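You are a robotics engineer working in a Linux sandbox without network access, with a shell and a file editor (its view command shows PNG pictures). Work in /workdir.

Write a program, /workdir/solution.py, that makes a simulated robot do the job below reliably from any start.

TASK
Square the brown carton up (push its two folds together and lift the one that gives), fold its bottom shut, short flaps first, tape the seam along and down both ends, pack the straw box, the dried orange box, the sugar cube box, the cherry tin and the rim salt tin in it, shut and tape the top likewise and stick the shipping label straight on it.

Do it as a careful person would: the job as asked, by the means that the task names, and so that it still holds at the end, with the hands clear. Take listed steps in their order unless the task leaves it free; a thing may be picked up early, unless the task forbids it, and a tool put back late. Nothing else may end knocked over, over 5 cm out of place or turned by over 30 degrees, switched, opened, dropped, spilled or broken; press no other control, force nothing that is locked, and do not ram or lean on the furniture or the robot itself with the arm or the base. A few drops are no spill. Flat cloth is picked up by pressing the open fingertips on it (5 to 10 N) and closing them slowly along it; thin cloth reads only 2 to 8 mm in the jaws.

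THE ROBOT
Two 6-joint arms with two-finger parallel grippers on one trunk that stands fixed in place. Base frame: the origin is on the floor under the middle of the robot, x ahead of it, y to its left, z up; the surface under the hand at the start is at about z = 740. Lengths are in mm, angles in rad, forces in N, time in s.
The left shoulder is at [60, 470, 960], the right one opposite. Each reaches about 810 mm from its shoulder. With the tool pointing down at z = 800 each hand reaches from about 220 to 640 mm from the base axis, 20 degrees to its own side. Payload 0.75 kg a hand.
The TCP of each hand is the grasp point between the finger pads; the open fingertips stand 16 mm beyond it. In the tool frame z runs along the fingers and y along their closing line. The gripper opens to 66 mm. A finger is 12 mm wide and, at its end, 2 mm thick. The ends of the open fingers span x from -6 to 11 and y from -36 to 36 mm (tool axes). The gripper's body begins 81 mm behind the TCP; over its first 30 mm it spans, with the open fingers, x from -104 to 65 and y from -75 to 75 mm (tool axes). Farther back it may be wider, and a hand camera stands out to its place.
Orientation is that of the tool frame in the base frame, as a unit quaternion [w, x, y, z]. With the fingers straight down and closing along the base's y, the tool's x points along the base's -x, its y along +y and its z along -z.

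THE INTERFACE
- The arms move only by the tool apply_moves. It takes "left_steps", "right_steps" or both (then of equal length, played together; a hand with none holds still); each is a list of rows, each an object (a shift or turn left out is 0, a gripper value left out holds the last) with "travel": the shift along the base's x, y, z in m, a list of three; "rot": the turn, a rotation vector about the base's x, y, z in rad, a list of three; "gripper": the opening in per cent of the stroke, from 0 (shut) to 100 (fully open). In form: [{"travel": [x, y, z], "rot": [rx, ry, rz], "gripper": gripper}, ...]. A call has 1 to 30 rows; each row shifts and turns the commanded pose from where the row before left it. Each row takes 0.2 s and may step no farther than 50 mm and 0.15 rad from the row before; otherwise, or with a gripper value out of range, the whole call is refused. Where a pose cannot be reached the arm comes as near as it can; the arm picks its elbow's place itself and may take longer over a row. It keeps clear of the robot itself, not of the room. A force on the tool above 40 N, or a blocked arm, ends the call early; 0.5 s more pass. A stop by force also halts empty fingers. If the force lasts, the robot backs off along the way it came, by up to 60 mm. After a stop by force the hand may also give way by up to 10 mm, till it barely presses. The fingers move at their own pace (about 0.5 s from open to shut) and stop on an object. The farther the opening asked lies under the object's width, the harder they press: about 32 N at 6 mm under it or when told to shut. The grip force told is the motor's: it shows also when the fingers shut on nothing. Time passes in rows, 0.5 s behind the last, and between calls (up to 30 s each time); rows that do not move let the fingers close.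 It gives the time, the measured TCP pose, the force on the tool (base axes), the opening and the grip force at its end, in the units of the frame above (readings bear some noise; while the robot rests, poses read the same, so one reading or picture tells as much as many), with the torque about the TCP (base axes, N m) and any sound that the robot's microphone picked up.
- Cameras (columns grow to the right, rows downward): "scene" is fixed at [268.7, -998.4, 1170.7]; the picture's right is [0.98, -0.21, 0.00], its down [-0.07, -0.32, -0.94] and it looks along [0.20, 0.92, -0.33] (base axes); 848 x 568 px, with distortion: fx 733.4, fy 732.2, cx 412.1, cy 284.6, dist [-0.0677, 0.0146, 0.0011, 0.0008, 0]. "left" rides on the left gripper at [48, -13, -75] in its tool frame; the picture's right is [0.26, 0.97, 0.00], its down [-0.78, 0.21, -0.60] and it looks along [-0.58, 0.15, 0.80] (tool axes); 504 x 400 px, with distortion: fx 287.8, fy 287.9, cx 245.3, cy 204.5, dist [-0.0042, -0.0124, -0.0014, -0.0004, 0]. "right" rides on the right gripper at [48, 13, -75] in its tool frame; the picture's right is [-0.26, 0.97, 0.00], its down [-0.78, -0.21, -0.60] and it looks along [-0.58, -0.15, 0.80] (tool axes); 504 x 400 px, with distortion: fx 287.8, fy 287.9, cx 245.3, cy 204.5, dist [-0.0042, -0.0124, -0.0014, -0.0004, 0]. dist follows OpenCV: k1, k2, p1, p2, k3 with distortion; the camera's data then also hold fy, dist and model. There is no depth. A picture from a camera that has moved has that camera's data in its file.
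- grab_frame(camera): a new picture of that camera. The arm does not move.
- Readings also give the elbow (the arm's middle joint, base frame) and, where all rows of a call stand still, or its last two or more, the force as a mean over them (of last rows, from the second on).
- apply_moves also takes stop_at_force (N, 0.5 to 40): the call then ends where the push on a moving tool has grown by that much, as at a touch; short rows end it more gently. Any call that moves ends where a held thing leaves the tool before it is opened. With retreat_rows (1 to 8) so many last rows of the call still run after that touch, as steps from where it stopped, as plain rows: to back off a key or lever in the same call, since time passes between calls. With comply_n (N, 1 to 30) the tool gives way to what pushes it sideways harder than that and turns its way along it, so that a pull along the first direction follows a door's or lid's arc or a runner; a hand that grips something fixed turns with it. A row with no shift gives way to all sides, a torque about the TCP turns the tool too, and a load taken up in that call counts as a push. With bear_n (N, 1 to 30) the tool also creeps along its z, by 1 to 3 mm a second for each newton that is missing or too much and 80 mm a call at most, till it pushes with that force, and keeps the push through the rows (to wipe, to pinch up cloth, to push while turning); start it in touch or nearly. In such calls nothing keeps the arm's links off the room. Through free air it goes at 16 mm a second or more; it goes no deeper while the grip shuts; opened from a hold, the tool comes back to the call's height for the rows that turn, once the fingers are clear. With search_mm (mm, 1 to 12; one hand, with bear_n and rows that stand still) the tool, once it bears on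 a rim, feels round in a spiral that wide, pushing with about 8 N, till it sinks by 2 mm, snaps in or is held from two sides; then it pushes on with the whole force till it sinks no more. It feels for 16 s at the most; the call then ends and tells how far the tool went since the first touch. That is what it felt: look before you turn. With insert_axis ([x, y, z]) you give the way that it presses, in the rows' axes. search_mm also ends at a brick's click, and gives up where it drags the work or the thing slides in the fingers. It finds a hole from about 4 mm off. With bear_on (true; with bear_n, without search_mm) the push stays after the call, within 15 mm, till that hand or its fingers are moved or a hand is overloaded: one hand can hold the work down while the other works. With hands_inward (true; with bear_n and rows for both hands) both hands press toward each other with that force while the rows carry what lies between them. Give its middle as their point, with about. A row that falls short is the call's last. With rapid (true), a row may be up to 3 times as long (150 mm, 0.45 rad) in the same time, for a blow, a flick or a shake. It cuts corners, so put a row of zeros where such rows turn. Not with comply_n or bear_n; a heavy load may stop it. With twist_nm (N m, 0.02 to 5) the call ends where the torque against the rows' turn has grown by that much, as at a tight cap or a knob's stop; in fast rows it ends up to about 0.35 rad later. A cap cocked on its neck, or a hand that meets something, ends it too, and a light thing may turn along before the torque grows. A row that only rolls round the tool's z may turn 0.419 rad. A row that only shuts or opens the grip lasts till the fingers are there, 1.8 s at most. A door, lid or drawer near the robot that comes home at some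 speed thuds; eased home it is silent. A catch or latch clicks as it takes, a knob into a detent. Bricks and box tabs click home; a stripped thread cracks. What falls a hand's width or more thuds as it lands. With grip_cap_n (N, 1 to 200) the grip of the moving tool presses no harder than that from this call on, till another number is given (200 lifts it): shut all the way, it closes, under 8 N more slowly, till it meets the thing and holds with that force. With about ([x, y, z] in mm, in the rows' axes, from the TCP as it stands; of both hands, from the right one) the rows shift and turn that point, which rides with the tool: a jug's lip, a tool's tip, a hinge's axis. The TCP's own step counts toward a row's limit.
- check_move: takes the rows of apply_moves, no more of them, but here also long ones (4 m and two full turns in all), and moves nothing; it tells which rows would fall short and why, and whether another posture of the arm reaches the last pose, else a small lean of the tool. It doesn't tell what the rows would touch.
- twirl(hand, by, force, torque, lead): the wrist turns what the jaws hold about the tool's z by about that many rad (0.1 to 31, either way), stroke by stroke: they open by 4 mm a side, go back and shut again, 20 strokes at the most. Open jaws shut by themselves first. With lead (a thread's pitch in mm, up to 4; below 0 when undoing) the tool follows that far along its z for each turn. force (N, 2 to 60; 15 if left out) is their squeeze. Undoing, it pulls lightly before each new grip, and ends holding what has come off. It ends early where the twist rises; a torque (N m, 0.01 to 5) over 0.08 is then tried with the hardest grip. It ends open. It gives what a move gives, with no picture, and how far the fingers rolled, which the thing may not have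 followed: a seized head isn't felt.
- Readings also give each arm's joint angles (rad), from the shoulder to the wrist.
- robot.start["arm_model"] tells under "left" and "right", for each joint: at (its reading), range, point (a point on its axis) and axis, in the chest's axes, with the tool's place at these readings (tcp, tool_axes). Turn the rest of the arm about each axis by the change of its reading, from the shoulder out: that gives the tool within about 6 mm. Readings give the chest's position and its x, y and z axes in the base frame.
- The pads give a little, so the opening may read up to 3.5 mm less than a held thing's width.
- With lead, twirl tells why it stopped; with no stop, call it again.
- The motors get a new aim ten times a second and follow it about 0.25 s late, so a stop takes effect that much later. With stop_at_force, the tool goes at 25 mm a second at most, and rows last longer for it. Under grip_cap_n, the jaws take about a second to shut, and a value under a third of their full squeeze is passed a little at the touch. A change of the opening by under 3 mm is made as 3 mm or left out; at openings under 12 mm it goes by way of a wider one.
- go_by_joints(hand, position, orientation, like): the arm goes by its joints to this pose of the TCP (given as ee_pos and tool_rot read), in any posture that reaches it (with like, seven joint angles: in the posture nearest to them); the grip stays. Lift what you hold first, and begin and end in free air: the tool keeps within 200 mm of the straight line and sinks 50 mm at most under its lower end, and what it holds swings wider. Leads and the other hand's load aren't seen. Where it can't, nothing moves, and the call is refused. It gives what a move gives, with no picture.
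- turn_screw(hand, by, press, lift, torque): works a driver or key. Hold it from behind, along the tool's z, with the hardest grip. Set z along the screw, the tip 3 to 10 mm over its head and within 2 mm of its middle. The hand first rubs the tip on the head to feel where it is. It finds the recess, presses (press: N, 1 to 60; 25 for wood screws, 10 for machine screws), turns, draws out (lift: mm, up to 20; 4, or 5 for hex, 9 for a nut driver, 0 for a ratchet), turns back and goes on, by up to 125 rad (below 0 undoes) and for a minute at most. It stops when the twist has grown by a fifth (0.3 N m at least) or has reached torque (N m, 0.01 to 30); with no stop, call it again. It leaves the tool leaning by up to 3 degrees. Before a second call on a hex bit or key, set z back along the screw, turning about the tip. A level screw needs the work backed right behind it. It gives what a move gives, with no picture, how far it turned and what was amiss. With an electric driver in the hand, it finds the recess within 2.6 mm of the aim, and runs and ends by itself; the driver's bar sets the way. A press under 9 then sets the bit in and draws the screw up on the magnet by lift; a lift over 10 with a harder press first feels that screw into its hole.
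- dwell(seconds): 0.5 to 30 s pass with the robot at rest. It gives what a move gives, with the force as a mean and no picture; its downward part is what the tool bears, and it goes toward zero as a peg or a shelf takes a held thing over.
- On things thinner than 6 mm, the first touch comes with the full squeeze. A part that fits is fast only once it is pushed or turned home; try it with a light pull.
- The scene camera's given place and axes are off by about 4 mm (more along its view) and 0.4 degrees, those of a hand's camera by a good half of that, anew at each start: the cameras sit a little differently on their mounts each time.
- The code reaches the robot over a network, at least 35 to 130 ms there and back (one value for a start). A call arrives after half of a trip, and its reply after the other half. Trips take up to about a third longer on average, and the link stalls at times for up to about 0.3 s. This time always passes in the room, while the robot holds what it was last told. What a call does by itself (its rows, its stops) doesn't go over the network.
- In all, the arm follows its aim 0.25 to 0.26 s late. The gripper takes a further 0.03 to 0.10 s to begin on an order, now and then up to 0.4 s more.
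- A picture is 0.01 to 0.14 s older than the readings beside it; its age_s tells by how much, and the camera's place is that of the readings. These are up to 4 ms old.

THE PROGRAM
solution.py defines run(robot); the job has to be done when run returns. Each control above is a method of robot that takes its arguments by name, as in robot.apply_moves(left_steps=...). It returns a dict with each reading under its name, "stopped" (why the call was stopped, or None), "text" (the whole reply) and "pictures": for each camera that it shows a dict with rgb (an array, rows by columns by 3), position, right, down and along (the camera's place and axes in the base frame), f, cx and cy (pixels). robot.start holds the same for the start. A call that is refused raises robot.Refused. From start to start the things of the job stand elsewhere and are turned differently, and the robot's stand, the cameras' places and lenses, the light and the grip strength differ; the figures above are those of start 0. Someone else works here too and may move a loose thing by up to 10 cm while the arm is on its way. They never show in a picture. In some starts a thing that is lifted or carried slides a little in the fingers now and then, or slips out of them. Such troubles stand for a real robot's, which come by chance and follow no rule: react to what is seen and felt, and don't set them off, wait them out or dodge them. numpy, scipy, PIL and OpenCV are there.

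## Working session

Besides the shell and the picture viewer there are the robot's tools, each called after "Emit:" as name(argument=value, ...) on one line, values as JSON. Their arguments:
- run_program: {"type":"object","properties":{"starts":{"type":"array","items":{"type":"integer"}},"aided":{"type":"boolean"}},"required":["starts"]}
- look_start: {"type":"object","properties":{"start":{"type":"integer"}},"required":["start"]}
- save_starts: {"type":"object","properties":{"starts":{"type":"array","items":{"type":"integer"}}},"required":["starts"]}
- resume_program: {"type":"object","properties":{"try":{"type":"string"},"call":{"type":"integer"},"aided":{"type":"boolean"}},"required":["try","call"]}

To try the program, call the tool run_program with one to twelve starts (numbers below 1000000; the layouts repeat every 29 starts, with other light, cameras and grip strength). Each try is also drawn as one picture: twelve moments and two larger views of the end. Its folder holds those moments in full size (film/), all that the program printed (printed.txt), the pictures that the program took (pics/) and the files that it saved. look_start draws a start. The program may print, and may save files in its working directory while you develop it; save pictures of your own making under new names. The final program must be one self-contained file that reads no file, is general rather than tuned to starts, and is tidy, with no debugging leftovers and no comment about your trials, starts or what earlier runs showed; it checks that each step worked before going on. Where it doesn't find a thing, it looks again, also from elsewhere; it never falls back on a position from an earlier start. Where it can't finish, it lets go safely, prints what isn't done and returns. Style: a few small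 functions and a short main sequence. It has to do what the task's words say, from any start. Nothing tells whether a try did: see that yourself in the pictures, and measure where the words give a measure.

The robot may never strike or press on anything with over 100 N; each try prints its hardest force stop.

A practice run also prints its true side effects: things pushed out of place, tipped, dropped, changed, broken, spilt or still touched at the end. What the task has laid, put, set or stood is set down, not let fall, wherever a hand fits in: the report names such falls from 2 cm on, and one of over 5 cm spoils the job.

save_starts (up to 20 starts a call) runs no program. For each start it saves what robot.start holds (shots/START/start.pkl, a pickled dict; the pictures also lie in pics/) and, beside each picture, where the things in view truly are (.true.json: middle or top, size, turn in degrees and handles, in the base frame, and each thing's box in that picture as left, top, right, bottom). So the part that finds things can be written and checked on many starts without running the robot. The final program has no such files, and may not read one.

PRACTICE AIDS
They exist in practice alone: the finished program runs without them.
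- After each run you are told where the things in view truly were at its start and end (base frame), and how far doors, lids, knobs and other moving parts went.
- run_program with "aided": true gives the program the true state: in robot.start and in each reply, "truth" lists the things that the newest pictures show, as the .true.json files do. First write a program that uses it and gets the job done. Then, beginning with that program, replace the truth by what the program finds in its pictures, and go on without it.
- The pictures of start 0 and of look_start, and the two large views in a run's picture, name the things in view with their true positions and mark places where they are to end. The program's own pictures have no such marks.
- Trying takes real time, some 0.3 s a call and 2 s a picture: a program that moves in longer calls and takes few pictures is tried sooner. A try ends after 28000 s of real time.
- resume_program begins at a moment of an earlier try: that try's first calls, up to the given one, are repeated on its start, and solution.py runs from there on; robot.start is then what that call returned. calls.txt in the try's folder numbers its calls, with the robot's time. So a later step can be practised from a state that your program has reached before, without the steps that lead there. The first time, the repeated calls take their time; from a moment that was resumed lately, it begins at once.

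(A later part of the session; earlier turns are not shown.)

```bash
cd /workdir && sed -n 1,300p steps.py
```

```text
from see import *


# ---------------------------------------------------------------- squaring the carton and standing it up

def pusher(contact, push, lean, up=Z):
    """The fingers side by side, their tips at contact, leaning from -up towards push."""
    axes = axes_from(push * sin(lean) - up * cos(lean), x=push * cos(lean) + up * sin(lean))
    return pose(contact, axes) @ pose((-np.interp(lean, (80, 100), (8.6, -1.2)), 0, -16))


def at_left_fold(arm, fold, square, press, lift=0, lean=24):
    """The shut fingers against the left fold, or so much higher on the wall."""
    contact = apply(fold, (0, -press, lift + np.interp(square, (10, 25, 45), (4, 6, 9))))
    push = min(bearing(-fold[:3, 1]), bearing(contact - arm.shoulder) - 30)
    return pusher(contact, level(push), lean + np.interp(square, (60, 85), (0, 5)))


def at_right_fold(fold, square, press, hover=10, deepest=40):
    """One fingertip behind the right fold, the other finger over the carton."""
    tilt = np.interp(square, (15, 45, 85, 120), (20, 30, 30, 22))
    below = min(STROKE * sin(tilt) - BOARD - hover, np.interp(square, (6, 60), (2.5, 40)), deepest)
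    corner = vec(0, -LENGTH - WIDTH * cos(square) - BOARD * sin(square), BOARD + WIDTH * sin(square))
    tip = corner + vec(0, press + below * min(cos(square) / sin(square), 0.25), -below)
    swivel, pitch = np.interp(square, (45, 85), (-45, -35)), np.interp(square, (45, 85, 120), (10, 5, -20))
    axes = turn(Z, swivel) @ turn(X, tilt) @ turn(Y, pitch) @ turn(X, 180)
    return fold @ pose(tip, axes) @ pose((1.2, -STROKE / 2, -16))


def both(rig, pairs, **options):
    return rig.move(dict(zip(rig.arms, zip(*pairs))), **options)


def lying(square):
    """The carton's middle, from its left fold on the table."""
    return pose((0, -LENGTH / 2 - WIDTH / 2 * cos(square), BOARD + WIDTH / 2 * sin(square)), LYING)


def fold_way(rig, fold, first):
    """Where the left fold is to be at each angle: it slides just so far that both hands reach."""
    def slid(square, by):
        return fold @ pose(-Y * by * np.interp(cos(square), (cos(85), cos(np.clip(first, 35, 80))), (1, 0)))

    slide = min(range(0, 171, 10), key=lambda by: max(stretch(rig.left, at_left_fold(rig.left, slid(85, by), 85, 0)),
                                                      stretch(rig.right, at_right_fold(slid(85, by), 135, 0)), 572))
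    return lambda square: slid(square, slide)


def feel_down(rig, arm, tool, force=7):
    """Come down in small steps till the tool presses on something. Returns how far above the given pose its goal then is."""
    rig.go(arm, shifted(tool, Z * 6), speed=30)
    free = rig.force(arm)[2]
    for height in np.arange(4, -12, -1.7):
        rig.go(arm, shifted(tool, Z * height))
        if rig.force(arm)[2] > free + force:
            break
    return height


def reach_folds(rig, fold, first, room):
    """Bring the hands beside the folds. The right one comes from over the carton, and edges the gun aside if it lacks room."""
    left, right = rig.arms
    way = [(at_left_fold(left, fold, first, -gap, lift), shifted(at_right_fold(fold, first, press if first < 20 else -12), Z * up))
           for gap, lift, press, up in ((10, 26, 20, 18), (4, 16, min(room, 6) - 22, 12), (0, 12, -12, 2))]
    above(rig, dict(zip(rig.arms, way[0])), 120, {left: 0, right: STROKE})
    both(rig, way[:1])
    both(rig, way[1:], speed=40)
    rig.settle(left, right, within=1.5)


def break_open(rig, fold, force):
    """Push the flat carton's folds together, lift the right one till the creases have given, and let it sink back.

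    It gives only to a push in line with its creases, so the left fingertips stand on the table.
    The right fingertip lodges in the fold's notch, and comes free only when the carton rests."""
    left, right = rig.arms
    across = fold(0)[:3, 1]

    def hands(square, press=0):
        return (at_left_fold(left, fold(square), square, press, table + np.interp(square, (10, 25), (0, 3))),
                at_right_fold(fold(square), square, press, deepest=12))

    def squeeze(force):
        return {left: -across * 0.9 * force, right: across * force}

    table = feel_down(rig, left, at_left_fold(left, fold(0), 2, 0))
    both(rig, [hands(2)], speed=40); rig.angles(f'down {table}')
    rig.bear(squeeze(force), 5)
    both(rig, map(hands, (6, 10)), speed=25)
    both(rig, map(hands, (15, 20, 25)), speed=50, loads=squeeze(0.7 * force)); rig.angles('25')
    both(rig, map(hands, (30, 35)), speed=70, loads=squeeze(10)); rig.angles('35'); rig.show(); print('apart', across @ (left.tool - left.goal - right.tool + right.goal)[:3, 3])
    if abs(across @ (left.tool - left.goal - right.tool + right.goal)[:3, 3]) > 15:
        both(rig, map(hands, (25, 10, 4)), speed=70, loads=squeeze(0))
        raise Failed("the carton's folds did not give")
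    both(rig, [hands(40, 2), hands(45, 3)], speed=70, loads=squeeze(0))
    both(rig, [hands(square, 3) for square in range(50, 86, 5)], speed=70); rig.angles('85'); rig.show('', right)
    rig.call("dwell", seconds=2)
    rig.go(right, *(at_right_fold(fold(85), square, -2, deepest=9) for square in range(80, 39, -5)), speed=70); rig.angles('back')
    both(rig, [(at_left_fold(left, fold(85), 45, -8, 6), at_right_fold(fold(85), 42, -12, 40))], speed=50)


def overbend(rig, fold, first):
    """Push the half open carton so far past square that it springs back to it."""
    left, right = rig.arms
    end = fold(85)
    both(rig, [(at_left_fold(left, fold(a), a, 3 * (a > first)), at_right_fold(fold(a), a, 3 * (a > first)))
               for a in np.linspace(first, 85, 9)], speed=70); rig.angles('85'); rig.show('', right)
    rig.go(right, at_right_fold(end, 85, 2, -7), speed=40)
    rig.go(left, at_left_fold(left, end, 85, -7, 4), at_left_fold(left, end, 85, 0, 45, 44), speed=60)
    both(rig, [(at_left_fold(left, end, a, 50 * cos(a) - 2, 45, 44), at_right_fold(end, a, 3, -7))
               for a in range(90, 106, 5)], speed=50); rig.angles('105')
    rig.go(left, shifted(left.goal, end[:3, 1] * 130 + Z * 100))
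    rig.go(right, *(at_right_fold(end, a, 0, -7) for a in range(110, 136, 5)), speed=70); rig.angles('135'); rig.show('', right)
    rig.call("dwell", seconds=11)
    rig.go(right, *(at_right_fold(end, a, -2, -3) for a in range(130, 89, -5)), speed=70)
    rig.go(right, at_right_fold(end, 90, -10, 60), speed=40)


def open_further(rig, carton, first, force, gun):
    """Take the carton from flat to half open, or from there to square. Returns where it should then be."""
    left, right = rig.arms

    def room(fold):
        return clearance(hand_at(at_right_fold(fold(0), first, -12), STROKE), gun.solids())

    def merit(fold):
        return min(0.2, (room(fold) + 5) / 75, ease(right, [at_right_fold(fold(a), a, 0) for a in (first, 45, 85, 135)]),
                   ease(left, [at_left_fold(left, fold(a), a, 0) for a in (first, 45, 85)]))

    fold = carton @ inverse(lying(first))
    ways = {along: fold_way(rig, fold @ pose((along, 5, TABLE - fold[2, 3])), first) for along in (0, -15, 15, -30)}
    along, fold = max(ways.items(), key=lambda way: merit(way[1]))
    reach_folds(rig, fold(0), first, room(fold))
    if first < 20:
        break_open(rig, fold, force)
    else:
        overbend(rig, fold, first)
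    above(rig, {arm: arm.goal for arm in rig.arms}, 60)
    return fold(85) @ pose(-X * along) @ lying(42 if first < 20 else 90)


def on_wall(carton, normal, up, lean, gap=0, at=(0, 0, 0)):
    """The open fingertips on the wall with this outward normal, the hand leaning towards up (carton's axes)."""
    reach = abs(normal @ vec(LENGTH, WIDTH, 0)) / 2 + BOARD + gap
    return carton @ pusher(normal * reach + at, -normal, lean, up)


def roll_over(rig, hands, path, inward):
    """Press the carton between both hands, which hold only when nearly level, and take it through the air along the path.

    The right hand's open fingertips roll it, and the left one's shut tips are the pivot."""
    start, end, raised = path[0], path[-1], [shifted(at, Z * (TABLE + 180 - at[2, 3])) for at in path]

    def squeeze(at, force):
        return {arm: at[:3, :3] @ inward * arm.side * force for arm in rig.arms}

    above(rig, dict(zip(rig.arms, hands(start, 22))), 150, {rig.left: 0, rig.right: STROKE}); rig.angles('above')
    both(rig, [hands(start, 22), hands(start, 10)])
    rig.settle(*rig.arms); rig.angles('near')
    both(rig, [hands(start)], speed=30)
    rig.bear(squeeze(start, 13)); rig.angles('grip')
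    both(rig, [hands(raised[0])], speed=80); rig.angles('lifted'); rig.show()
    for half in np.array_split(raised[1:], 2):
        both(rig, map(hands, half), loads=squeeze(half[-1], 13)); rig.angles('turned')
    both(rig, [hands(shifted(end, -Z * 2))], speed=50); rig.angles('down'); rig.show()
    rig.bear(squeeze(end, 0))
    both(rig, [hands(end, 25), hands(shifted(end, Z * 170), 40)]); rig.angles('free')


def pivot(point):
    return pusher(point, level(-90), 105, -Z)


def nudge(rig, carton, by):
    """Push the lying carton so far to the left."""
    start, end = (on_wall(carton, -X, Y, 45, gap) for gap in (20, -by))
    above(rig, {rig.right: start}, 150, {rig.right: STROKE})
    rig.go(rig.right, start)
    rig.go(rig.right, end, shifted(end, carton[:3, 0] * -20), speed=50)
    lift(rig, rig.right, 150)


def at_ends(carton, gap=0):
    """Both hands high up on the lying carton's short walls."""
    at = vec(0, 51, -10)
    return pivot(apply(carton, at + X * (LENGTH / 2 + BOARD + gap))), on_wall(carton, -X, unit(Y - Z), 77, gap, at)


def stand_up(rig, start, end):
    """Stand the lying carton on its top flaps."""
    end = end @ pose(axes=turn(Z, -90) @ turn(Y, 90) @ LYING)
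    roll_over(rig, at_ends, [between(start, end, share) for share in np.linspace(0, 1, 11)], -X)


def flip(rig, start, end):
    """Take the taped carton by its long walls, and turn it end over end."""
    first, last, up = start @ pose(-Z * 26), end @ pose(Z * 26), turn(Y, -30) @ Z

    def hands(grip, gap=0):
        return (pivot(apply(grip, -Y * (WIDTH / 2 + BOARD + gap) - turn(Y, -30) @ X * 20)),
                on_wall(grip, Y, up, 90 - 13 * grip[2, :3] @ up, gap))

    roll_over(rig, hands, [between(first, last, share) @ pose(axes=turn(Y, 180 * share)) for share in np.linspace(0, 1, 13)], Y)


def standing(x, y, heading, height):
    """The carton's middle, x towards its left end and z up."""
    return on_table(x, y, heading + 90, height)


ON_FLAPS, ON_BOTTOM = HINGE_HEIGHTS[0] + FLAP, HINGE_HEIGHTS[0] + BOARD / 2


def above(rig, tools, height=120, grips=None):
    rig.swing({arm: arm.solve(higher(arm, tool, height)) for arm, tool in tools.items()}, grips)


def hinge_of(carton, normal):
    """The middle of the upper hinge of the wall with this outward normal (carton's axes)."""
    return apply(carton, normal * (abs(normal @ vec(LENGTH, WIDTH, 0)) + BOARD) / 2 + Z * HINGE_HEIGHTS[int(abs(normal[0]))])


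def on_flap(carton, normal, angle, axes, gap=0):
    """The shut fingertips on the outer face of a short flap that is folded in by this angle."""
    outward = carton[:3, :3] @ normal
    face = outward * cos(angle) + Z * sin(angle)
    contact = hinge_of(carton, normal) + (Z * cos(angle) - outward * sin(angle)) * 62 + face * (BOARD / 2 + gap)
    return pose(contact, axes) @ pose((-3.7 + 4.9 * np.clip(4 * face @ axes[:, 0], -1, 1), 0, -16))


def folding(arm, carton):
    """The poses by which a hand folds in its short flap."""
    normal = X * arm.side
    inward = carton[:3, :3] @ -normal

    def way(lean, roll):
        axes = axes_from(inward * sin(lean) - Z * cos(lean), x=inward * roll)
        start = on_flap(carton, normal, 0, axes, 22)
        return [shifted(start, Z * 50), start] + [on_flap(carton, normal, a, axes) for a in np.linspace(0, 130, 15)]

    return easiest(arm, [way(lean, roll) for lean in (20, 10) for roll in (1, -1)], 0.2)


def fold_short_flaps(rig, carton):
    """Both at once, so that the carton doesn't slide, and so far in that they stay nearly shut."""
    ways = {arm: folding(arm, carton) for arm in rig.arms}
    above(rig, {arm: way[0] for arm, way in ways.items()}, 0, {arm: 0 for arm in rig.arms}); rig.angles('above')
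    rig.move({arm: way[1:2] for arm, way in ways.items()})
    rig.settle(*rig.arms); rig.angles('near')
    rig.move({arm: way[2:] for arm, way in ways.items()}, speed=70); rig.angles('fold')
    rig.call("dwell", seconds=8)
    rig.move({arm: [way[-4], way[-6], higher(arm, way[-6], 130)] for arm, way in ways.items()}); rig.angles('off')


def wedge(arm, carton):
    """The poses by which the open fingers go between the short flaps, and so hold both down."""
    along, across = carton[:3, 0], carton[:3, 1]

    def way(lean):
        axes = axes_from(-across * sin(20) - along * sin(lean) - Z * cos(20) * cos(lean), x=across)
        tips = carton[:3, 3] - across * 17 - along * 0.6 * lean + Z * (HINGE_HEIGHTS[1] - 19 - 0.2 * lean)
        tool = pose(tips, axes) @ pose((-3.7, 0, -16))
        return [shifted(tool, Z * 60) @ pose(-Z * 60), shifted(tool, Z * 50), tool]

    return easiest(arm, [way(lean) for lean in (0, 15, 28)])


def dragging(arm, carton, along):
    """The poses by which level fingers, lying on a long flap's edge, draw it shut in steps of 5 degrees."""
    inward = carton[:3, 1] * arm.side

    def way(askew):
        def on_edge(angle):
            edge = hinge_of(carton, Y * -arm.side) + carton[:3, 0] * along + (Z * cos(angle) + inward * sin(angle)) * FLAP
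            axes = pusher(edge, turn(Z, askew) @ inward, np.interp(angle, (10, 45, 90), (82, 73, 63)))[:3, :3]
            return pose(edge + Z * BOARD / 2 * sin(angle), axes) @ pose((8, 0, 8))

        shutting = [on_edge(angle) for angle in range(0, 91, 5)]
        return [shifted(shutting[0], Z * 50), shifted(shutting[0], Z * 12), *shutting]

    return easiest(arm, [way(askew) for askew in (20, 35, 50)])


def fold_long_flaps(rig, carton, flaps):
    """Shut one over the short flaps, then the other. The left hand stays on the seam."""
    left, right = rig.arms
    hold, first, second = wedge(right, carton), dragging(left, carton, 90), dragging(right, carton, -40)
    if any(flaps[::2]):
        hold = [hold[0], *[shifted(hold[1], Z * 70)] * 2]
    above(rig, {right: hold[0], left: first[0]}, 0, {right: STROKE, left: 0}); rig.angles('above')
    rig.move({right: hold[1:2], left: first[1:2]})
    rig.settle(left, right)
    rig.go(right, hold[2], speed=60); rig.angles('wedged')
    press(rig, left, first[2], 9)
    rig.go(left, *first[3:10], speed=50); rig.angles('drag')
    rig.go(right, hold[1], hold[0])
    rig.go(left, *first[10:], speed=50); rig.angles('first shut')
    helping = pose(apply(carton, (-30, -18, ON_BOTTOM)), hold[2][:3, :3]) @ pose((-8.6, 0, -16))
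    rig.go(right, shifted(helping, Z * 12), grip=20)
    press(rig, right, helping, 7); rig.angles('helping')
```

```bash
cd /workdir && sed -n 300,600p steps.py
```

```text
    press(rig, right, helping, 7); rig.angles('helping')
    aside = shifted(first[-1], carton[:3, 1] * -42)
    lift(rig, left)
    rig.go(left, shifted(aside, Z * 14))
    press(rig, left, aside, 7); rig.angles('aside')
    lift(rig, right, 130)
    above(rig, {right: second[0]}, 0, {right: 0})
    rig.go(right, second[1])
    press(rig, right, second[2], 9)
    rig.go(right, *second[3:10], speed=50); rig.angles('drag')
    rig.go(right, *second[10:], speed=50); rig.angles('second shut')
    lift(rig, left); rig.angles('left off')
    rig.go(left, shifted(holding_seam(carton, 50), Z * 14))
    press(rig, left, holding_seam(carton, 50), 12); rig.angles('clamped'); rig.show('',left)
    lift(rig, right, 120)
    rig.angles('off')


def holding_seam(carton, along):
    """The left hand lying low, its fingertips over the seam."""
    return pusher(apply(carton, (along, 10, ON_BOTTOM + 4)), turn(Z, 30) @ carton[:3, 1], 66)


def press(rig, arm, tool, force):
    """From just above, come down on something and push on it."""
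    rig.settle(arm, within=2)
    rig.go(arm, tool, speed=25)
    rig.bear({arm: -Z * force}, 3)


def lift(rig, arm, height=14):
    rig.bear({arm: 0 * Z}, 2)
    rig.go(arm, higher(arm, arm.goal, min(height, 40)), higher(arm, arm.goal, height))


def swivel(rig, start, end):
    """Pinch a standing flap and slide the carton round by it."""
    def way(arm, along, lean, roll):
        axes = turn(Y, lean) @ turn(Z, roll) @ DOWN
        grip = inverse(start) @ pose(hinge_of(start, Y * -arm.side), start[:3, :3]) @ pose((along, 0, FLAP - 35), axes)
        held = [between(start, end, t) @ grip for t in np.linspace(0, 1, 7)]
        return [shifted(held[0], Z * 70), *held, shifted(held[-1], Z * 70)]

    options = [(arm, easiest(arm, [way(arm, along, lean, roll) for lean in (0, 20, -20, 35, -35)
                                   for along in (0, 45, -45, 90, -90) for roll in (0, 180)])) for arm in rig.arms]
    arm, poses = max(options, key=lambda option: ease(*option))
    above(rig, {arm: poses[0]}, 0, {arm: 40})
    rig.go(arm, poses[1])
    rig.settle(arm)
    rig.grip(arm, 0); rig.angles(f'pinched {rig.width(arm)}')
    rig.go(arm, *poses[2:-1], speed=90)
    rig.settle(arm); rig.angles('swivelled')
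    rig.grip(arm, 40)
    rig.go(arm, poses[-1]); rig.angles('let go')


# ---------------------------------------------------------------- the tape gun

ROLLER, NOSE, HANDLE = vec(142, -50, 0), vec(153, -50, -27), vec(-44, -17, -12)      # x to its nose, z up as it lies
HANG, GUN_WEIGHT = 40, 4


def gun_grip(pitch):
    """The hand on the gun's handle, leaning towards the handle's end."""
    return pose(HANDLE, turn(Y, -pitch) @ turn(X, 180)) @ pose(-Z * 10)


def tipping(arm, gun):
    """The gun is too heavy to be held level. So the hand lets it swivel on its nose, then draws it back and steeper."""
    def way(askew, draw):
        lying = gun @ pose(HANDLE + Z * 29, turn(Z, askew)) @ pose(-HANDLE)
        swivelling = [lying @ pose(NOSE, turn(Y, a)) @ pose(-NOSE) @ gun_grip(12 + a) for a in np.linspace(0, HANG - 12, 5)]
        steeper = [lying @ pose(NOSE - X * draw * a, turn(Y, HANG - 12 + a)) @ pose(-NOSE) @ gun_grip(HANG) for a in (9, 18, 26)]
        return [shifted(swivelling[0], Z * 45), *swivelling, *steeper, higher(arm, steeper[-1], 60)]

    return easiest(arm, [way(askew, draw) for draw in (2.5, 4, 5.5) for askew in (0, 4, -4, 8, -8, 12, -12, 15, -15)], 0.12)


def turning_round(arm, tool):
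    """The poses that take the gun, as it was picked up, high over the table and round until it hangs."""
    spin = np.sign(arm.solve(tool)[5])
    start = bearing(tool[:3, 1]) + 90
    return [higher(arm, tool, 45)] + [
        pose((400, -420, 1080), turn(Z, start + (57 + 180 * spin - start) * t) @ turn(Y, 52 + 38 * t) @ gun_grip(HANG)[:3, :3])
        for t in np.linspace(0.2, 1, 9)]


def take_gun(rig, gun):
    """Lift the gun off the table. Returns the pose in which the hand then has it."""
    arm = rig.right
    seek(rig, gun); rig.item(gun, 'seen')
    way = tipping(arm, gun.pose)
    above(rig, {arm: way[0]}, 100, {arm: 46})
    rig.go(arm, way[0])
    rig.settle(arm)
    rig.go(arm, way[1], speed=50)
    rig.settle(arm)
    rig.grip(arm, 0, grip_cap_n=13); rig.gun('gripped')
    if not has_gun(rig):
        raise Failed("the fingers missed the tape gun's handle")
    rig.go(arm, *way[2:6], speed=60, loads={arm: Z * GUN_WEIGHT / 2})
    rig.grip(arm, 0, grip_cap_n=200); rig.gun('tight')
    rig.go(arm, *way[6:], speed=80, loads={arm: Z * GUN_WEIGHT}); rig.gun('lifted')
    return way[-1]


def has_gun(rig):
    return 15 < rig.width(rig.right) < 32


def put_gun_back(rig, place):
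    """Take the gun high up from wherever the hand has it, and lay it down there."""
    arm = rig.right
    way = tipping(arm, place)
    high = turning_round(arm, way[-1])
    rig.go(arm, shifted(arm.goal, Z * max(0, high[-1][2, 3] - arm.goal[2, 3])), loads={arm: Z * GUN_WEIGHT})
    rig.swing({arm: arm.solve(high[-1], arm.q)}, speed=120)
    rig.go(arm, *high[::-1], way[-1]); rig.gun('back')
    rig.go(arm, *(shifted(tool, Z * 18) for tool in way[8:5:-1]), way[5], speed=80); rig.gun('nose down')
    rig.grip(arm, 0, grip_cap_n=13)
    rig.go(arm, *way[4:1:-1], shifted(way[1], Z * 2), speed=50, loads={arm: 0 * Z}); rig.gun('lying')
    rig.grip(arm, 46, grip_cap_n=200)
    rig.go(arm, way[0], higher(arm, way[0], 100)); rig.gun('let go')


END = LENGTH / 2 + BOARD + 12      # the roller's middle when it is on an end wall


def taping(carton, grip, along, down, lean):
    """The hand that has the roller so far along the seam and down from the top, and the handle leaning ahead."""
    axes = turn(Y, lean) @ np.column_stack([-Z, -X, Y])
    return carton @ pose((along, 0, ON_BOTTOM - down), axes) @ pose(-ROLLER) @ grip


def tape_seam(rig, carton, grip):
    """Up the right end, along the seam and down the left end, where the blade cuts the tape."""
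    left, right = rig.arms
    ahead = carton[:3, 0]

    def roll(stages, push=0 * Z, speed=50):
        rig.go(right, *(taping(carton, grip, *stage) for stage in stages), speed=speed, loads={right: push + Z * GUN_WEIGHT})
        rig.tp(carton, stages[-1])

    hanging, clear = right.goal, min(55, carton[2, 3] + ON_BOTTOM - TABLE - 135)
    rig.go(right, shifted(taping(carton, grip, -END - 25, clear, 14), carton[:3, 1] * 140))
    roll([(-END - 22, clear, 14), (-END - 16, 55, 10)], speed=120)
    for force in 11, 15, 19:
        rig.settle(right)
        rig.heard = ""
        roll([(-END, 55, 10)], speed=30)
        roll([(-END, 55, 10)] * 4, ahead * force)
        roll([(-END, 8, 12)], ahead * force)
        if "rip" in rig.heard:
            break
        roll([(-END - 16, 8, 12), (-END - 16, 55, 10)])
    else:
        raise Failed("the tape did not catch")
    roll([(-END, -12, 14), (-END + 12, -18, 15), (-108, -15, 16)])
    roll([(-108, -12, 16)] * 3, -Z * 8)
    roll([(-60, -12, 20)], -Z * 8)
    lift(rig, left)
    aside = shifted(holding_seam(carton, 20), carton[:3, 1] * -65)
    rig.go(left, shifted(aside, Z * 14))
    press(rig, left, aside, 12)
    roll([(0, -12, 28), (110, -12, 52)], -Z * 8, 60)
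    roll([(END - 8, -15, 54), (END + 2, -6, 55), (END + 1, 16, 55)])
    roll([(END, 16, 55)] * 4, -ahead * 11)
    roll([(END, 68, 55)], -ahead * 11)
    roll([(END + 10, 66, 46), (END + 22, 58, 40), (END + 20, -35, 38)], speed=100)
    rig.go(right, shifted(hanging, Z * (right.goal[2, 3] + 45 - hanging[2, 3])))
    print('rips', rig.heard.count('rip'), 'snap' in rig.heard)
    if rig.heard.count("rip") < 6:
        raise Failed("too little tape ran off the roll")


# ---------------------------------------------------------------- packing

FLOOR = -HINGE_HEIGHTS[1] + BOARD / 2


def item_grip(item, pitch, tilt=0):
    """The pads on the item's sides, the hand leaning towards its camera by pitch and sideways by tilt."""
    return pose(Z * (item.size[2] - 10), turn(X, tilt) @ turn(Y, pitch) @ turn(X, 180)) @ pose((-3.5, 0, -8))


def opening(item):
    return min(STROKE, item.size[1] + 20)


def lifting(arm, tool):
    """The poses by which the hand comes to a grasp, and lifts what it took higher than the carton."""
    return [tool @ pose(-Z * 130), tool @ pose(-Z * 35), tool, *(higher(arm, tool, height) for height in (50, 130, 225))]


def yaws(item):
    return range(0, 360, 20) if item.round else (0, 180)


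def swept(arm, item, way):
    """Points of the hand along its way, and of the forearm at the grasp."""
    wrist = apply(way[2], -Z * HAND)
    forearm = wrist - Z * 25 + np.outer((50, 100, 150), unit(arm.shoulder + Z * 100 - wrist))
    return np.vstack([hand_at(tool, opening(item)) for tool in way[:5]] + [forearm])


def stowing(arm, carton, item):
    """The poses that lower an item to its slot. The hand only just fits between the long flaps, so it tilts to a lane."""
    along, across, pitch = item.slot
    half, side = item.size[1] / 2, np.sign(across)
    tilt = np.degrees(np.arcsin(across / (item.size[2] - 5 + 100 * cos(pitch))))
    tool = carton @ pose((along, across - side * half, FLOOR + 2), turn(X, tilt)) @ pose(Y * side * half) @ item_grip(item, pitch)
    rail = tool @ pose(-Z * 92)
    entry = pose(rail[:3, 3] - carton[:3, 0] * 0.25 * along, carton[:3, :3] @ item_grip(item, max(pitch, 0))[:3, :3])
    inside = [shifted(between(entry, rail, share) @ pose(Z * 92), Z * height) for share, height in ((0, 105), (1, 40), (1, 0))]
    return [higher(arm, inside[0], 120), higher(arm, inside[0], 50), *inside]


def upright_solid(carton):
    return pose((*carton[:2, 3], TABLE + 95), carton[:3, :3]), (LENGTH + 12, WIDTH + 12, 190)


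# ---------------------------------------------------------------- the label

PINCH = vec(15 - LABEL[0] / 2, 0, 0)      # where the fingertips hold the label, from its middle
STIFF, LOOSE = 23, 76      # beyond them, so much of it stays straight and so much hangs
STEEP, DROOP = 52, 58      # the hand's pitch when it lays the label, and the label's


def label_grip(askew, pitch):
    """One finger under the label's edge and one over it, pointing along it and down."""
    return pose(PINCH, turn(Y, pitch) @ turn(Z, askew) @ np.column_stack([Y, Z, X])) @ pose((-3.7, 0, -16))


def label_spot(carton, along):
    """Where the label belongs: on one flap, along the seam."""
    return carton @ pose((along, 42, ON_BOTTOM))


def peeling(arm, label, askew, pitch):
    """The poses by which the hand comes to the label's free edge, and lifts it off the feeder."""
    tool = label @ pose(Z * 75) @ label_grip(askew, pitch)
    return [higher(arm, tool @ pose(-Z * 36), 130), tool @ pose(-Z * 36), tool, shifted(tool, Z * 80), higher(arm, tool, 170)]


def laying(arm, spot, grip):
    """The poses that swing the hanging label down about its far edge, and draw the hand away."""
    arc = [spot @ pose((STIFF * (1 - cos(STEEP)) + LOOSE * (1 - cos(a)), 0, STIFF * sin(STEEP) + LOOSE * sin(a) + a / 12)) @ grip
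           for a in np.linspace(DROOP + 4, 0, 8)]
    clear = shifted(arc[-1], -spot[:3, 0] * 30 + Z * 4)
    return [higher(arm, arc[0], 25), *arc, clear, higher(arm, clear, 40), higher(arm, clear, 130)]


def dabbing(spot, along, height=0):
    """The left fingertips side by side on the label."""
    push = turn(Z, -20) @ -spot[:3, 0]
    return pose(apply(spot, (along, 0, height)), axes_from(push * sin(42) - Z * cos(42), x=-push)) @ pose((-8.6, 0, -16))


def peel_label(rig, way):
    arm = rig.right
    above(rig, {arm: way[0]}, 0, {arm: 28})
    rig.go(arm, way[1])
    rig.settle(arm)
    rig.go(arm, way[2], speed=40)
    rig.settle(arm)
    rig.grip(arm, 0); rig.lab('pinched')
    rig.go(arm, *way[3:], speed=60); rig.lab('peeled')


def lay_label(rig, spot, grip):
    """Lay the label down, hold it with the left hand while the right one comes free, and press it on all along."""
    left, right = rig.arms
    way = laying(right, spot, grip)

    def dab(opening, *alongs):
        for along in alongs:
            lift(rig, left)
            rig.go(left, dabbing(spot, along, 14), grip=opening)
            press(rig, left, dabbing(spot, along), 8); rig.lab('dabbed')

    above(rig, {left: dabbing(spot, 42)}, 130, {left: 44})
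    rig.go(right, way[1])
    rig.settle(right)
    rig.go(right, *way[2:-3], speed=40); rig.lab('laid'); rig.show('', left)
    dab(44, 42, 20, 0)
    rig.go(right, right.goal @ pose(Y * 5), grip=13); rig.lab('opened')
    rig.go(right, *way[-3:-1], speed=30); rig.lab('drawn'); rig.show('', left)
    rig.go(right, way[-1])
    park(rig, right)
    dab(44, -24, -44)
    dab(6, -44, -15, 15, 44)
    lift(rig, left, 120)
```

```bash
cd /workdir && cat job.py
```

```text
from steps import *
from contextlib import suppress
from itertools import product


# ---------------------------------------------------------------- sharing out the table

class Bench:
    """The things on the table, and the places where the carton has its short flaps folded, is taped and is packed."""

    def __init__(self, rig):
        self.flat, views = persist(3, lambda attempt: survey(rig), lambda: park(rig, *rig.arms))
        self.items, self.gun, self.label = all_items(), tape_gun(), shipping_label()
        views += [look_at(rig, arm, *at) for arm, at in ((rig.left, (450, 380)), (rig.right, (500, -430)))]
        for thing in (*self.items, self.gun, self.label):
            if not thing.find(views[-2:]):
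                thing.find(views)
            seek(rig, thing); rig.item(thing, 'seen')
        self.gun_home = self.gun.pose
        self.plan(rig)

    def plan(self, rig):
        corners = [apply(self.flat, block(0 * Z, (274, 410, 0)))] + [apply(item.pose, item.parts[0]) for item in self.items]
        self.sure = cv2.convexHull(np.vstack(corners)[:, :2].astype(np.float32))
        self.packed, self.carton = [], None
        x = np.clip(410, self.flat[0, 3] - 60, self.flat[0, 3] + 40)

        def off_gun(place):
            return min(20, clearance(footprint(place), self.gun.solids()))

        self.short = max(((x, y, 3) for y in (-30, -10, 10)), key=off_gun)
        self.taping = max(((x - back, y, 60) for y in (-70, -55, -45, -35) for back in (0, 20, 35)), key=off_gun)
        places = [(x + more, 470 - np.sqrt(565 ** 2 - (x + more - 60) ** 2), heading)
                  for more in (0, -20, 20, 40) for heading in (85, 75, 100)]
        self.packing = min(places, key=lambda place: sum(self.hinders(rig.left, item, item.pose, place) for item in self.items))

    def solids(self, item, *more):
        """The table, and all else that a hand has to keep clear of while it takes this item."""
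        others = [thing for thing in (*self.items, self.gun) if thing is not item and thing not in self.packed]
        return [(pose((500, 0, TABLE - 56)), (900, 2000, 100)), *more, *(solid for thing in others for solid in thing.solids())]

    def hinders(self, arm, item, at, packing):
        """True if an item there is in the carton's way, or cannot be packed from there."""
        stops = [standing(*place, 0) for place in (self.short, self.taping, packing, self.short)]
        passage = [upright_solid(between(a, b, t)) for a, b in zip(stops, stops[1:]) for t in (0, 0.33, 0.67)]
        passage += [(self.flat @ pose(Y * 230), (50, 50, 100))] * (self.carton is None)
        return (clearance(item.rim(at), passage) < 8
                or best_grip(arm, item, at, packing_grips(item), self.solids(item, upright_solid(stops[2])))[0] < 0.08)


def footprint(place):
    return apply(standing(*place, 30), lattice((-124, -89, 0), (124, 89, 0), 15))


def packing_grips(item):
    return [pose(axes=turn(Z, yaw)) @ item_grip(item, item.slot[2]) for yaw in yaws(item)]


def any_grips(item):
    """Grips from the plainest to the farthest reaching. A box that is taken askew turns square in the fingers."""
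    end, askew = item.size[0] / 2 - 18, 0.9 * (STROKE - item.size[1]) + 10
    extras = [(0, 0)] + [(along, yaw) for yaw in (0, askew, -askew) for along in (end, -end)] * (not item.round)
    return [pose(X * along, turn(Z, yaw + more)) @ item_grip(item, pitch, tilt) for tilt in (0, 18, -18) for along, more in extras
            for pitch in (0, 20, -20, 35, -35, 50, -50) for yaw in yaws(item)]


def best_grip(arm, item, at, grips, solids):
    """The first grip that leaves ample room, or else the roomiest, and that room: below 0 there is none."""
    best = -2, None
    for grip in grips:
        way = lifting(arm, at @ grip)
        room = ease(arm, way)
        if room > best[0]:
            best = max(best, (min(room, clearance(swept(arm, item, way), solids) / 40), grip), key=lambda option: option[0])
        if best[0] > 0.18:
            break
    return best


def free_spot(arm, bench, item, grip, obstacle):
    """Where the table is sure to be, the item is no longer in the way, and the hand can set it down."""
    solids = bench.solids(item, (obstacle[0], np.add(obstacle[1], (20, 20, 0))))
    spots = sorted(((x, y) for x in range(240, 660, 20) for y in range(100, 600, 20)
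                    if cv2.pointPolygonTest(bench.sure, (x, y), True) > item.size[1] / 4),
                   key=lambda spot: np.hypot(spot[0] - bench.flat[0, 3], spot[1] - 300))
    for margin in (25, 12):
        for at in (on_table(*spot, heading) for spot in spots for heading in range(0, 360, 30)):
            if (clearance(item.rim(at), solids[1:]) > margin and best_grip(arm, item, at, [grip], solids)[0] > 0.1
                    and not bench.hinders(arm, item, at, bench.packing)):
                return at
    raise Failed(f"there is no room for the {item.name}")


# ---------------------------------------------------------------- moving the items

def withdraw(rig, *arms):
    """Let go, lift the hands straight off and park them."""
    for arm in arms:
        rig.resync(arm)
        with suppress(Failed):
            rig.grip(arm, min(STROKE, rig.width(arm) + 14), grip_cap_n=200)
            rig.go(arm, *(higher(arm, arm.goal, max(0, 1010 - arm.goal[2, 3]) * share) for share in (0.3, 1)))
    park(rig, *arms)


def pick_up(rig, arm, item, choose):
    """Take the item with the grip that choose() finds for the place where it lies. Returns that grip."""
    for _ in range(4):
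        grip, expected = choose(), item.pose
        way = lifting(arm, item.pose @ grip)
        above(rig, {arm: way[-1]}, 0, {arm: STROKE})
        rig.go(arm, easiest(arm, [[way[0] @ pose(X * by)] for by in (30, 15, 0)], 0.05)[0], speed=180)
        found = item.find([rig.look(arm)], item.tumbled); rig.item(item, 'seen')
        if found and np.all(np.less(gap(expected, item.pose), (12, 0.2))):
            break
        rig.go(arm, way[-1], speed=180)
        seek(rig, item, not found)
        if np.all(np.less(gap(expected, item.pose), (6, 0.1))):
            above(rig, {arm: way[-1]}, 0, {arm: STROKE})
            break
    else:
        raise Failed(f"the {item.name} is not seen clearly")
    way = lifting(arm, item.pose @ grip)
    rig.go(arm, way[0], way[1], grip=STROKE if grip[1, 1] ** 2 < 0.95 and not item.round else opening(item))
    rig.settle(arm)
    rig.go(arm, way[2], speed=60)
    rig.settle(arm, within=2.5)
    rig.grip(arm, 0, grip_cap_n=12); rig.item(item, 'gripped', arm, grip)
    if not holds(rig, arm, item):
        raise Failed(f"the fingers missed the {item.name}")
    rig.go(arm, shifted(way[2], Z * 10), speed=50)
    rig.go(arm, *way[3:], grip_cap_n=200); rig.item(item, 'lifted', arm, grip)
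    return grip


def holds(rig, arm, item):
    return abs(rig.width(arm) - item.size[1] - 2) < 9


def set_down(rig, arm, item, way):
    """Follow the way to its end, or till the item meets the ground a little sooner, let go there and come back."""
    above(rig, {arm: way[0]}, 0)
    rig.go(arm, way[1])
    rig.settle(arm, within=2)
    rig.go(arm, *way[2:-1], speed=90)
    rig.settle(arm); rig.item(item, 'over', arm)
    with suppress(Failed):
        rig.go(arm, way[-1], speed=50); rig.item(item, 'down', arm)
    rig.grip(arm, rig.width(arm) + 14)
    rig.go(arm, *way[-2::-1]); rig.item(item, 'left', arm)


def carry(rig, arm, item, choose, way_for):
    """Pick the item up and set it down by the way that suits its grip. If that fails, it goes back where it was."""
    grip = pick_up(rig, arm, item, choose)
    try:
        set_down(rig, arm, item, way_for(grip))
    except Failed:
        if holds(rig, arm, item):
            rig.go(arm, higher(arm, arm.goal, max(0, 990 - arm.goal[2, 3])))
            set_down(rig, arm, item, lowering(arm, item.pose @ grip))
        raise


def lowering(arm, tool):
    way = lifting(arm, shifted(tool, Z))
    return [way[-1], *way[:3]]


def move_item(rig, bench, arm, item, obstacle, spot):
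    def choose():
        room, grip = best_grip(arm, item, item.pose, any_grips(item), bench.solids(item, obstacle))
        if room < 0.02:
            raise Failed(f"the {item.name} is out of reach")
        return grip

    def way_for(grip):
        targets.append(spot(grip))
        return lowering(arm, targets[0] @ grip)

    targets = []
    carry(rig, arm, item, choose, way_for)
    item.pose, item.floor = targets[0], targets[0][2, 3] - TABLE
    seek(rig, item)


def recover_item(rig, item):
    withdraw(rig, *rig.arms)
    seek(rig, item, True); rig.item(item, 'seen'); print(item.size)


def clear_away(rig, bench, item, obstacle):
    """Move an item that hinders. What the left hand cannot reach, the right one passes it by way of the flat carton."""
    left, right = rig.arms
    if best_grip(left, item, item.pose, any_grips(item), bench.solids(item, obstacle))[0] < 0.08:
        middle = [on_table(bench.flat[0, 3], 0, heading, 11) for heading in range(0, 360, 30)]
        move_item(rig, bench, right, item, obstacle, lambda grip: max(middle, key=lambda at: min(
            ease(right, lifting(right, at @ grip)), best_grip(left, item, at, any_grips(item), [])[0])))
        park(rig, right)
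    move_item(rig, bench, left, item, obstacle, lambda grip: free_spot(left, bench, item, grip, obstacle))


def pack(rig, bench, item):
    arm, walls = rig.left, upright_solid(bench.carton)

    def choose():
        for _ in range(3):
            room, grip = best_grip(arm, item, item.pose, packing_grips(item), bench.solids(item, walls))
            if room > 0.03:
                return grip
            clear_away(rig, bench, item, walls)
        raise Failed(f"the {item.name} cannot be taken from where it lies")

    carry(rig, arm, item, choose, lambda grip: stowing(arm, bench.carton, item))


# ---------------------------------------------------------------- the job

def retry(rig, step, tries=3):
    return persist(tries, step, lambda: withdraw(rig, *rig.arms))


def make_room(rig, bench):
    def clear(item):
        if bench.hinders(rig.left, item, item.pose, bench.packing):
            clear_away(rig, bench, item, (bench.flat, (274, 410, 20)))

    for item in bench.items:
        persist(4, lambda attempt: clear(item), lambda: recover_item(rig, item))
    park(rig, *rig.arms); rig.mark('cleared')


def erect(rig, bench):
    def find(*squares):
        bench.carton, square, _ = locate(rig, bench.carton, squares=squares); rig.where(bench.carton, square)
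        return square

    def square(attempt):
        angle = find(2, 40, 65, 92)
        for _ in range(3):
            if angle < 80:
                bench.carton = open_further(rig, bench.carton, angle if angle > 12 else 2, min(16 + 2 * attempt, 22), bench.gun)
                angle = find(42, 65, 2) if angle < 20 else find(92, 65, 40)
        if angle < 80:
            raise Failed("the carton did not stay square")

    def stand(attempt):
        if attempt:
            find(92)
        if clearance(hand_at(at_ends(bench.carton, 22)[1], STROKE), bench.label.solids()) < 25:
            nudge(rig, bench.carton, 70)
            bench.carton = bench.carton @ pose(X * 70)
            find(92)
        goal = standing(*bench.short, ON_FLAPS)
        stand_up(rig, bench.carton, goal)
        bench.carton = locate(rig, goal)[0]; rig.where(bench.carton)

    bench.carton = bench.flat @ pose(Y * (LENGTH + WIDTH) / 2) @ lying(2)
    retry(rig, square, 6); rig.mark('square')
    retry(rig, stand); rig.mark('stood')


def bring(rig, bench, place, upper):
    """Find the standing carton and slide it to this place. Returns the state of its upper flaps."""
    goal = standing(*place, bench.carton[2, 3] - TABLE)
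    for _ in range(4):
        bench.carton, square, upper = locate(rig, bench.carton, upper); rig.where(bench.carton, square, upper)
        if np.all(np.less(gap(bench.carton, goal), (15, 0.1))) or any(upper[::2]):
            return upper
        swivel(rig, bench.carton, goal)
        bench.carton = goal
    raise Failed("the carton could not be slid into place")


def tape(rig, bench):
    """Tape the seam that the left hand holds shut. The gun goes back to its place whatever comes of it."""
    right, gun = rig.right, bench.gun
    lifted = persist(3, lambda attempt: take_gun(rig, gun), lambda: withdraw(rig, right))
    distance, angle = gap(gun.pose, bench.gun_home)
    gun.pose = bench.gun_home = between(gun.pose, bench.gun_home, 1 / max(1, distance / 30, angle / 0.3))
    try:
        rig.go(right, *turning_round(right, lifted)); rig.gun('hanging')
        grip = gun_in_hand(rig); print('in hand', rig.dbg); rig.mark('gun')
        tape_seam(rig, bench.carton, grip)
    finally:
        if has_gun(rig):
            persist(2, lambda attempt: put_gun_back(rig, gun.pose), lambda: rig.resync(right))


def close_end(rig, bench):
    def short_flaps(attempt):
        bring(rig, bench, bench.short, OPEN)
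        fold_short_flaps(rig, bench.carton); rig.mark('short')
        if not all(bring(rig, bench, bench.taping, SHORT_SHUT)[1::2]):
            raise Failed("a short flap did not stay folded")

    def seam(attempt):
        flaps = bring(rig, bench, bench.taping, FLAP_STATES[-2]) if attempt else SHORT_SHUT
        fold_long_flaps(rig, bench.carton, flaps); rig.mark('long')
        check_shut([rig.right])
        tape(rig, bench)
        lift(rig, rig.left, 100)
        check_shut(rig.arms)

    def check_shut(arms):
        bench.carton, square, flaps = locate(rig, bench.carton, SHUT, arms); rig.where(bench.carton, square, flaps)
        if flaps != SHUT:
            raise Failed("a long flap did not stay shut")

    retry(rig, short_flaps); rig.mark('swivelled')
    retry(rig, seam); rig.mark('taped')


def turn_upright(rig, bench):
    def turn_over(attempt):
        if attempt:
            bench.carton = locate(rig, bench.carton, SHUT)[0]
        goal = standing(*bench.packing, ON_BOTTOM)
        flip(rig, bench.carton, goal); rig.mark('flipped')
        bench.carton = locate(rig, goal)[0]

    retry(rig, turn_over)
    retry(rig, lambda attempt: bring(rig, bench, bench.packing, OPEN))
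    park(rig, rig.right); rig.mark('upright')


def fill(rig, bench):
    def stow(item, attempt):
        if attempt:
            bring(rig, bench, bench.packing, OPEN)
            park(rig, rig.right)
            if shows_inside(rig, bench.carton, item):
                return
            seek(rig, item, True); rig.item(item, 'seen'); print(item.size)
        pack(rig, bench, item)
        if not shows_inside(rig, bench.carton, item):
            raise Failed(f"the {item.name} is not in the carton")

    for item in bench.items:
        retry(rig, lambda attempt: stow(item, attempt), 5)
        bench.packed.append(item)
    rig.mark('filled')


def stick_label(rig, bench):
    left, right = rig.arms
    closed = bench.carton, (LENGTH + 2 * BOARD, WIDTH + 2 * BOARD, 2 * ON_BOTTOM)

    def merit(askew, pitch, along):
        spot = label_spot(bench.carton, along)
        taking, leaving = peeling(right, bench.label.pose, askew, pitch), laying(right, spot, label_grip(askew, STEEP))
        hand = np.vstack([hand_at(tool, 28) for tool in taking])
        return min(0.22, ease(right, taking), ease(right, leaving), ease(left, [dabbing(spot, -44)]),
                   clearance(apply(leaving[-4], HAND_BODY), [closed]) / 50,
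                   clearance(hand, bench.gun.solids()) / 90, (clearance(hand, [PLATFORM]) - 18) / 50)

    def take(attempt):
        seek(rig, bench.label); rig.item(bench.label, 'seen')
        choices = product((-15, -30, -8, -22, 0, -45), (20, 30), (25, 10, 45))
        askew, pitch, along = max((choice for choice in choices if choice[:2] not in tried), key=lambda choice: merit(*choice)); print('askew', askew, pitch, along, merit(askew, pitch, along))
        tried.append((askew, pitch))
        peel_label(rig, peeling(right, bench.label.pose, askew, pitch))
        grip = label_grip(askew, STEEP)
        above(rig, {right: laying(right, label_spot(bench.carton, along), grip)[0]}, 0); rig.lab('hover')
        return along, inverse(label_at(rig, right.tool @ inverse(grip), PINCH, DROOP)) @ right.tool

    tried = []
    park(rig, left)
    along, grip = retry(rig, take)
    lay_label(rig, label_spot(bench.carton, along), grip)
    spot = label_spot(locate(rig, bench.carton, SHUT)[0], along)
    shift, askew = gap(label_at(rig, spot, 0 * Z, 0), spot); print('label off by', shift, np.degrees(askew)); rig.lab('end'); rig.angles()
    if askew > 0.14:
        raise Failed("the shipping label lies askew")


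JOB = [("clearing the carton's way", make_room),
       ("squaring the carton up", erect),
       ("shutting and taping the bottom", close_end),
       ("turning the carton upright", turn_upright),
       ("packing the five things", fill),
       ("shutting and taping the top", close_end),
       ("sticking the label on", stick_label)]


def run(robot):
    rig, to_do = Rig(robot), list(JOB)
    try:
        bench = Bench(rig); rig.mem['bench'] = bench; rig.mark('bench')
        while to_do:
            to_do[0][1](rig, bench)
            to_do.pop(0)
        print("The carton is packed, taped and labelled.")
    except Failed as trouble:
        print(f"Stopped, as {trouble}. Not done: {'; '.join(name for name, _ in to_do)}."); rig.snap()
    with suppress(Failed):
        withdraw(rig, *rig.arms)
```

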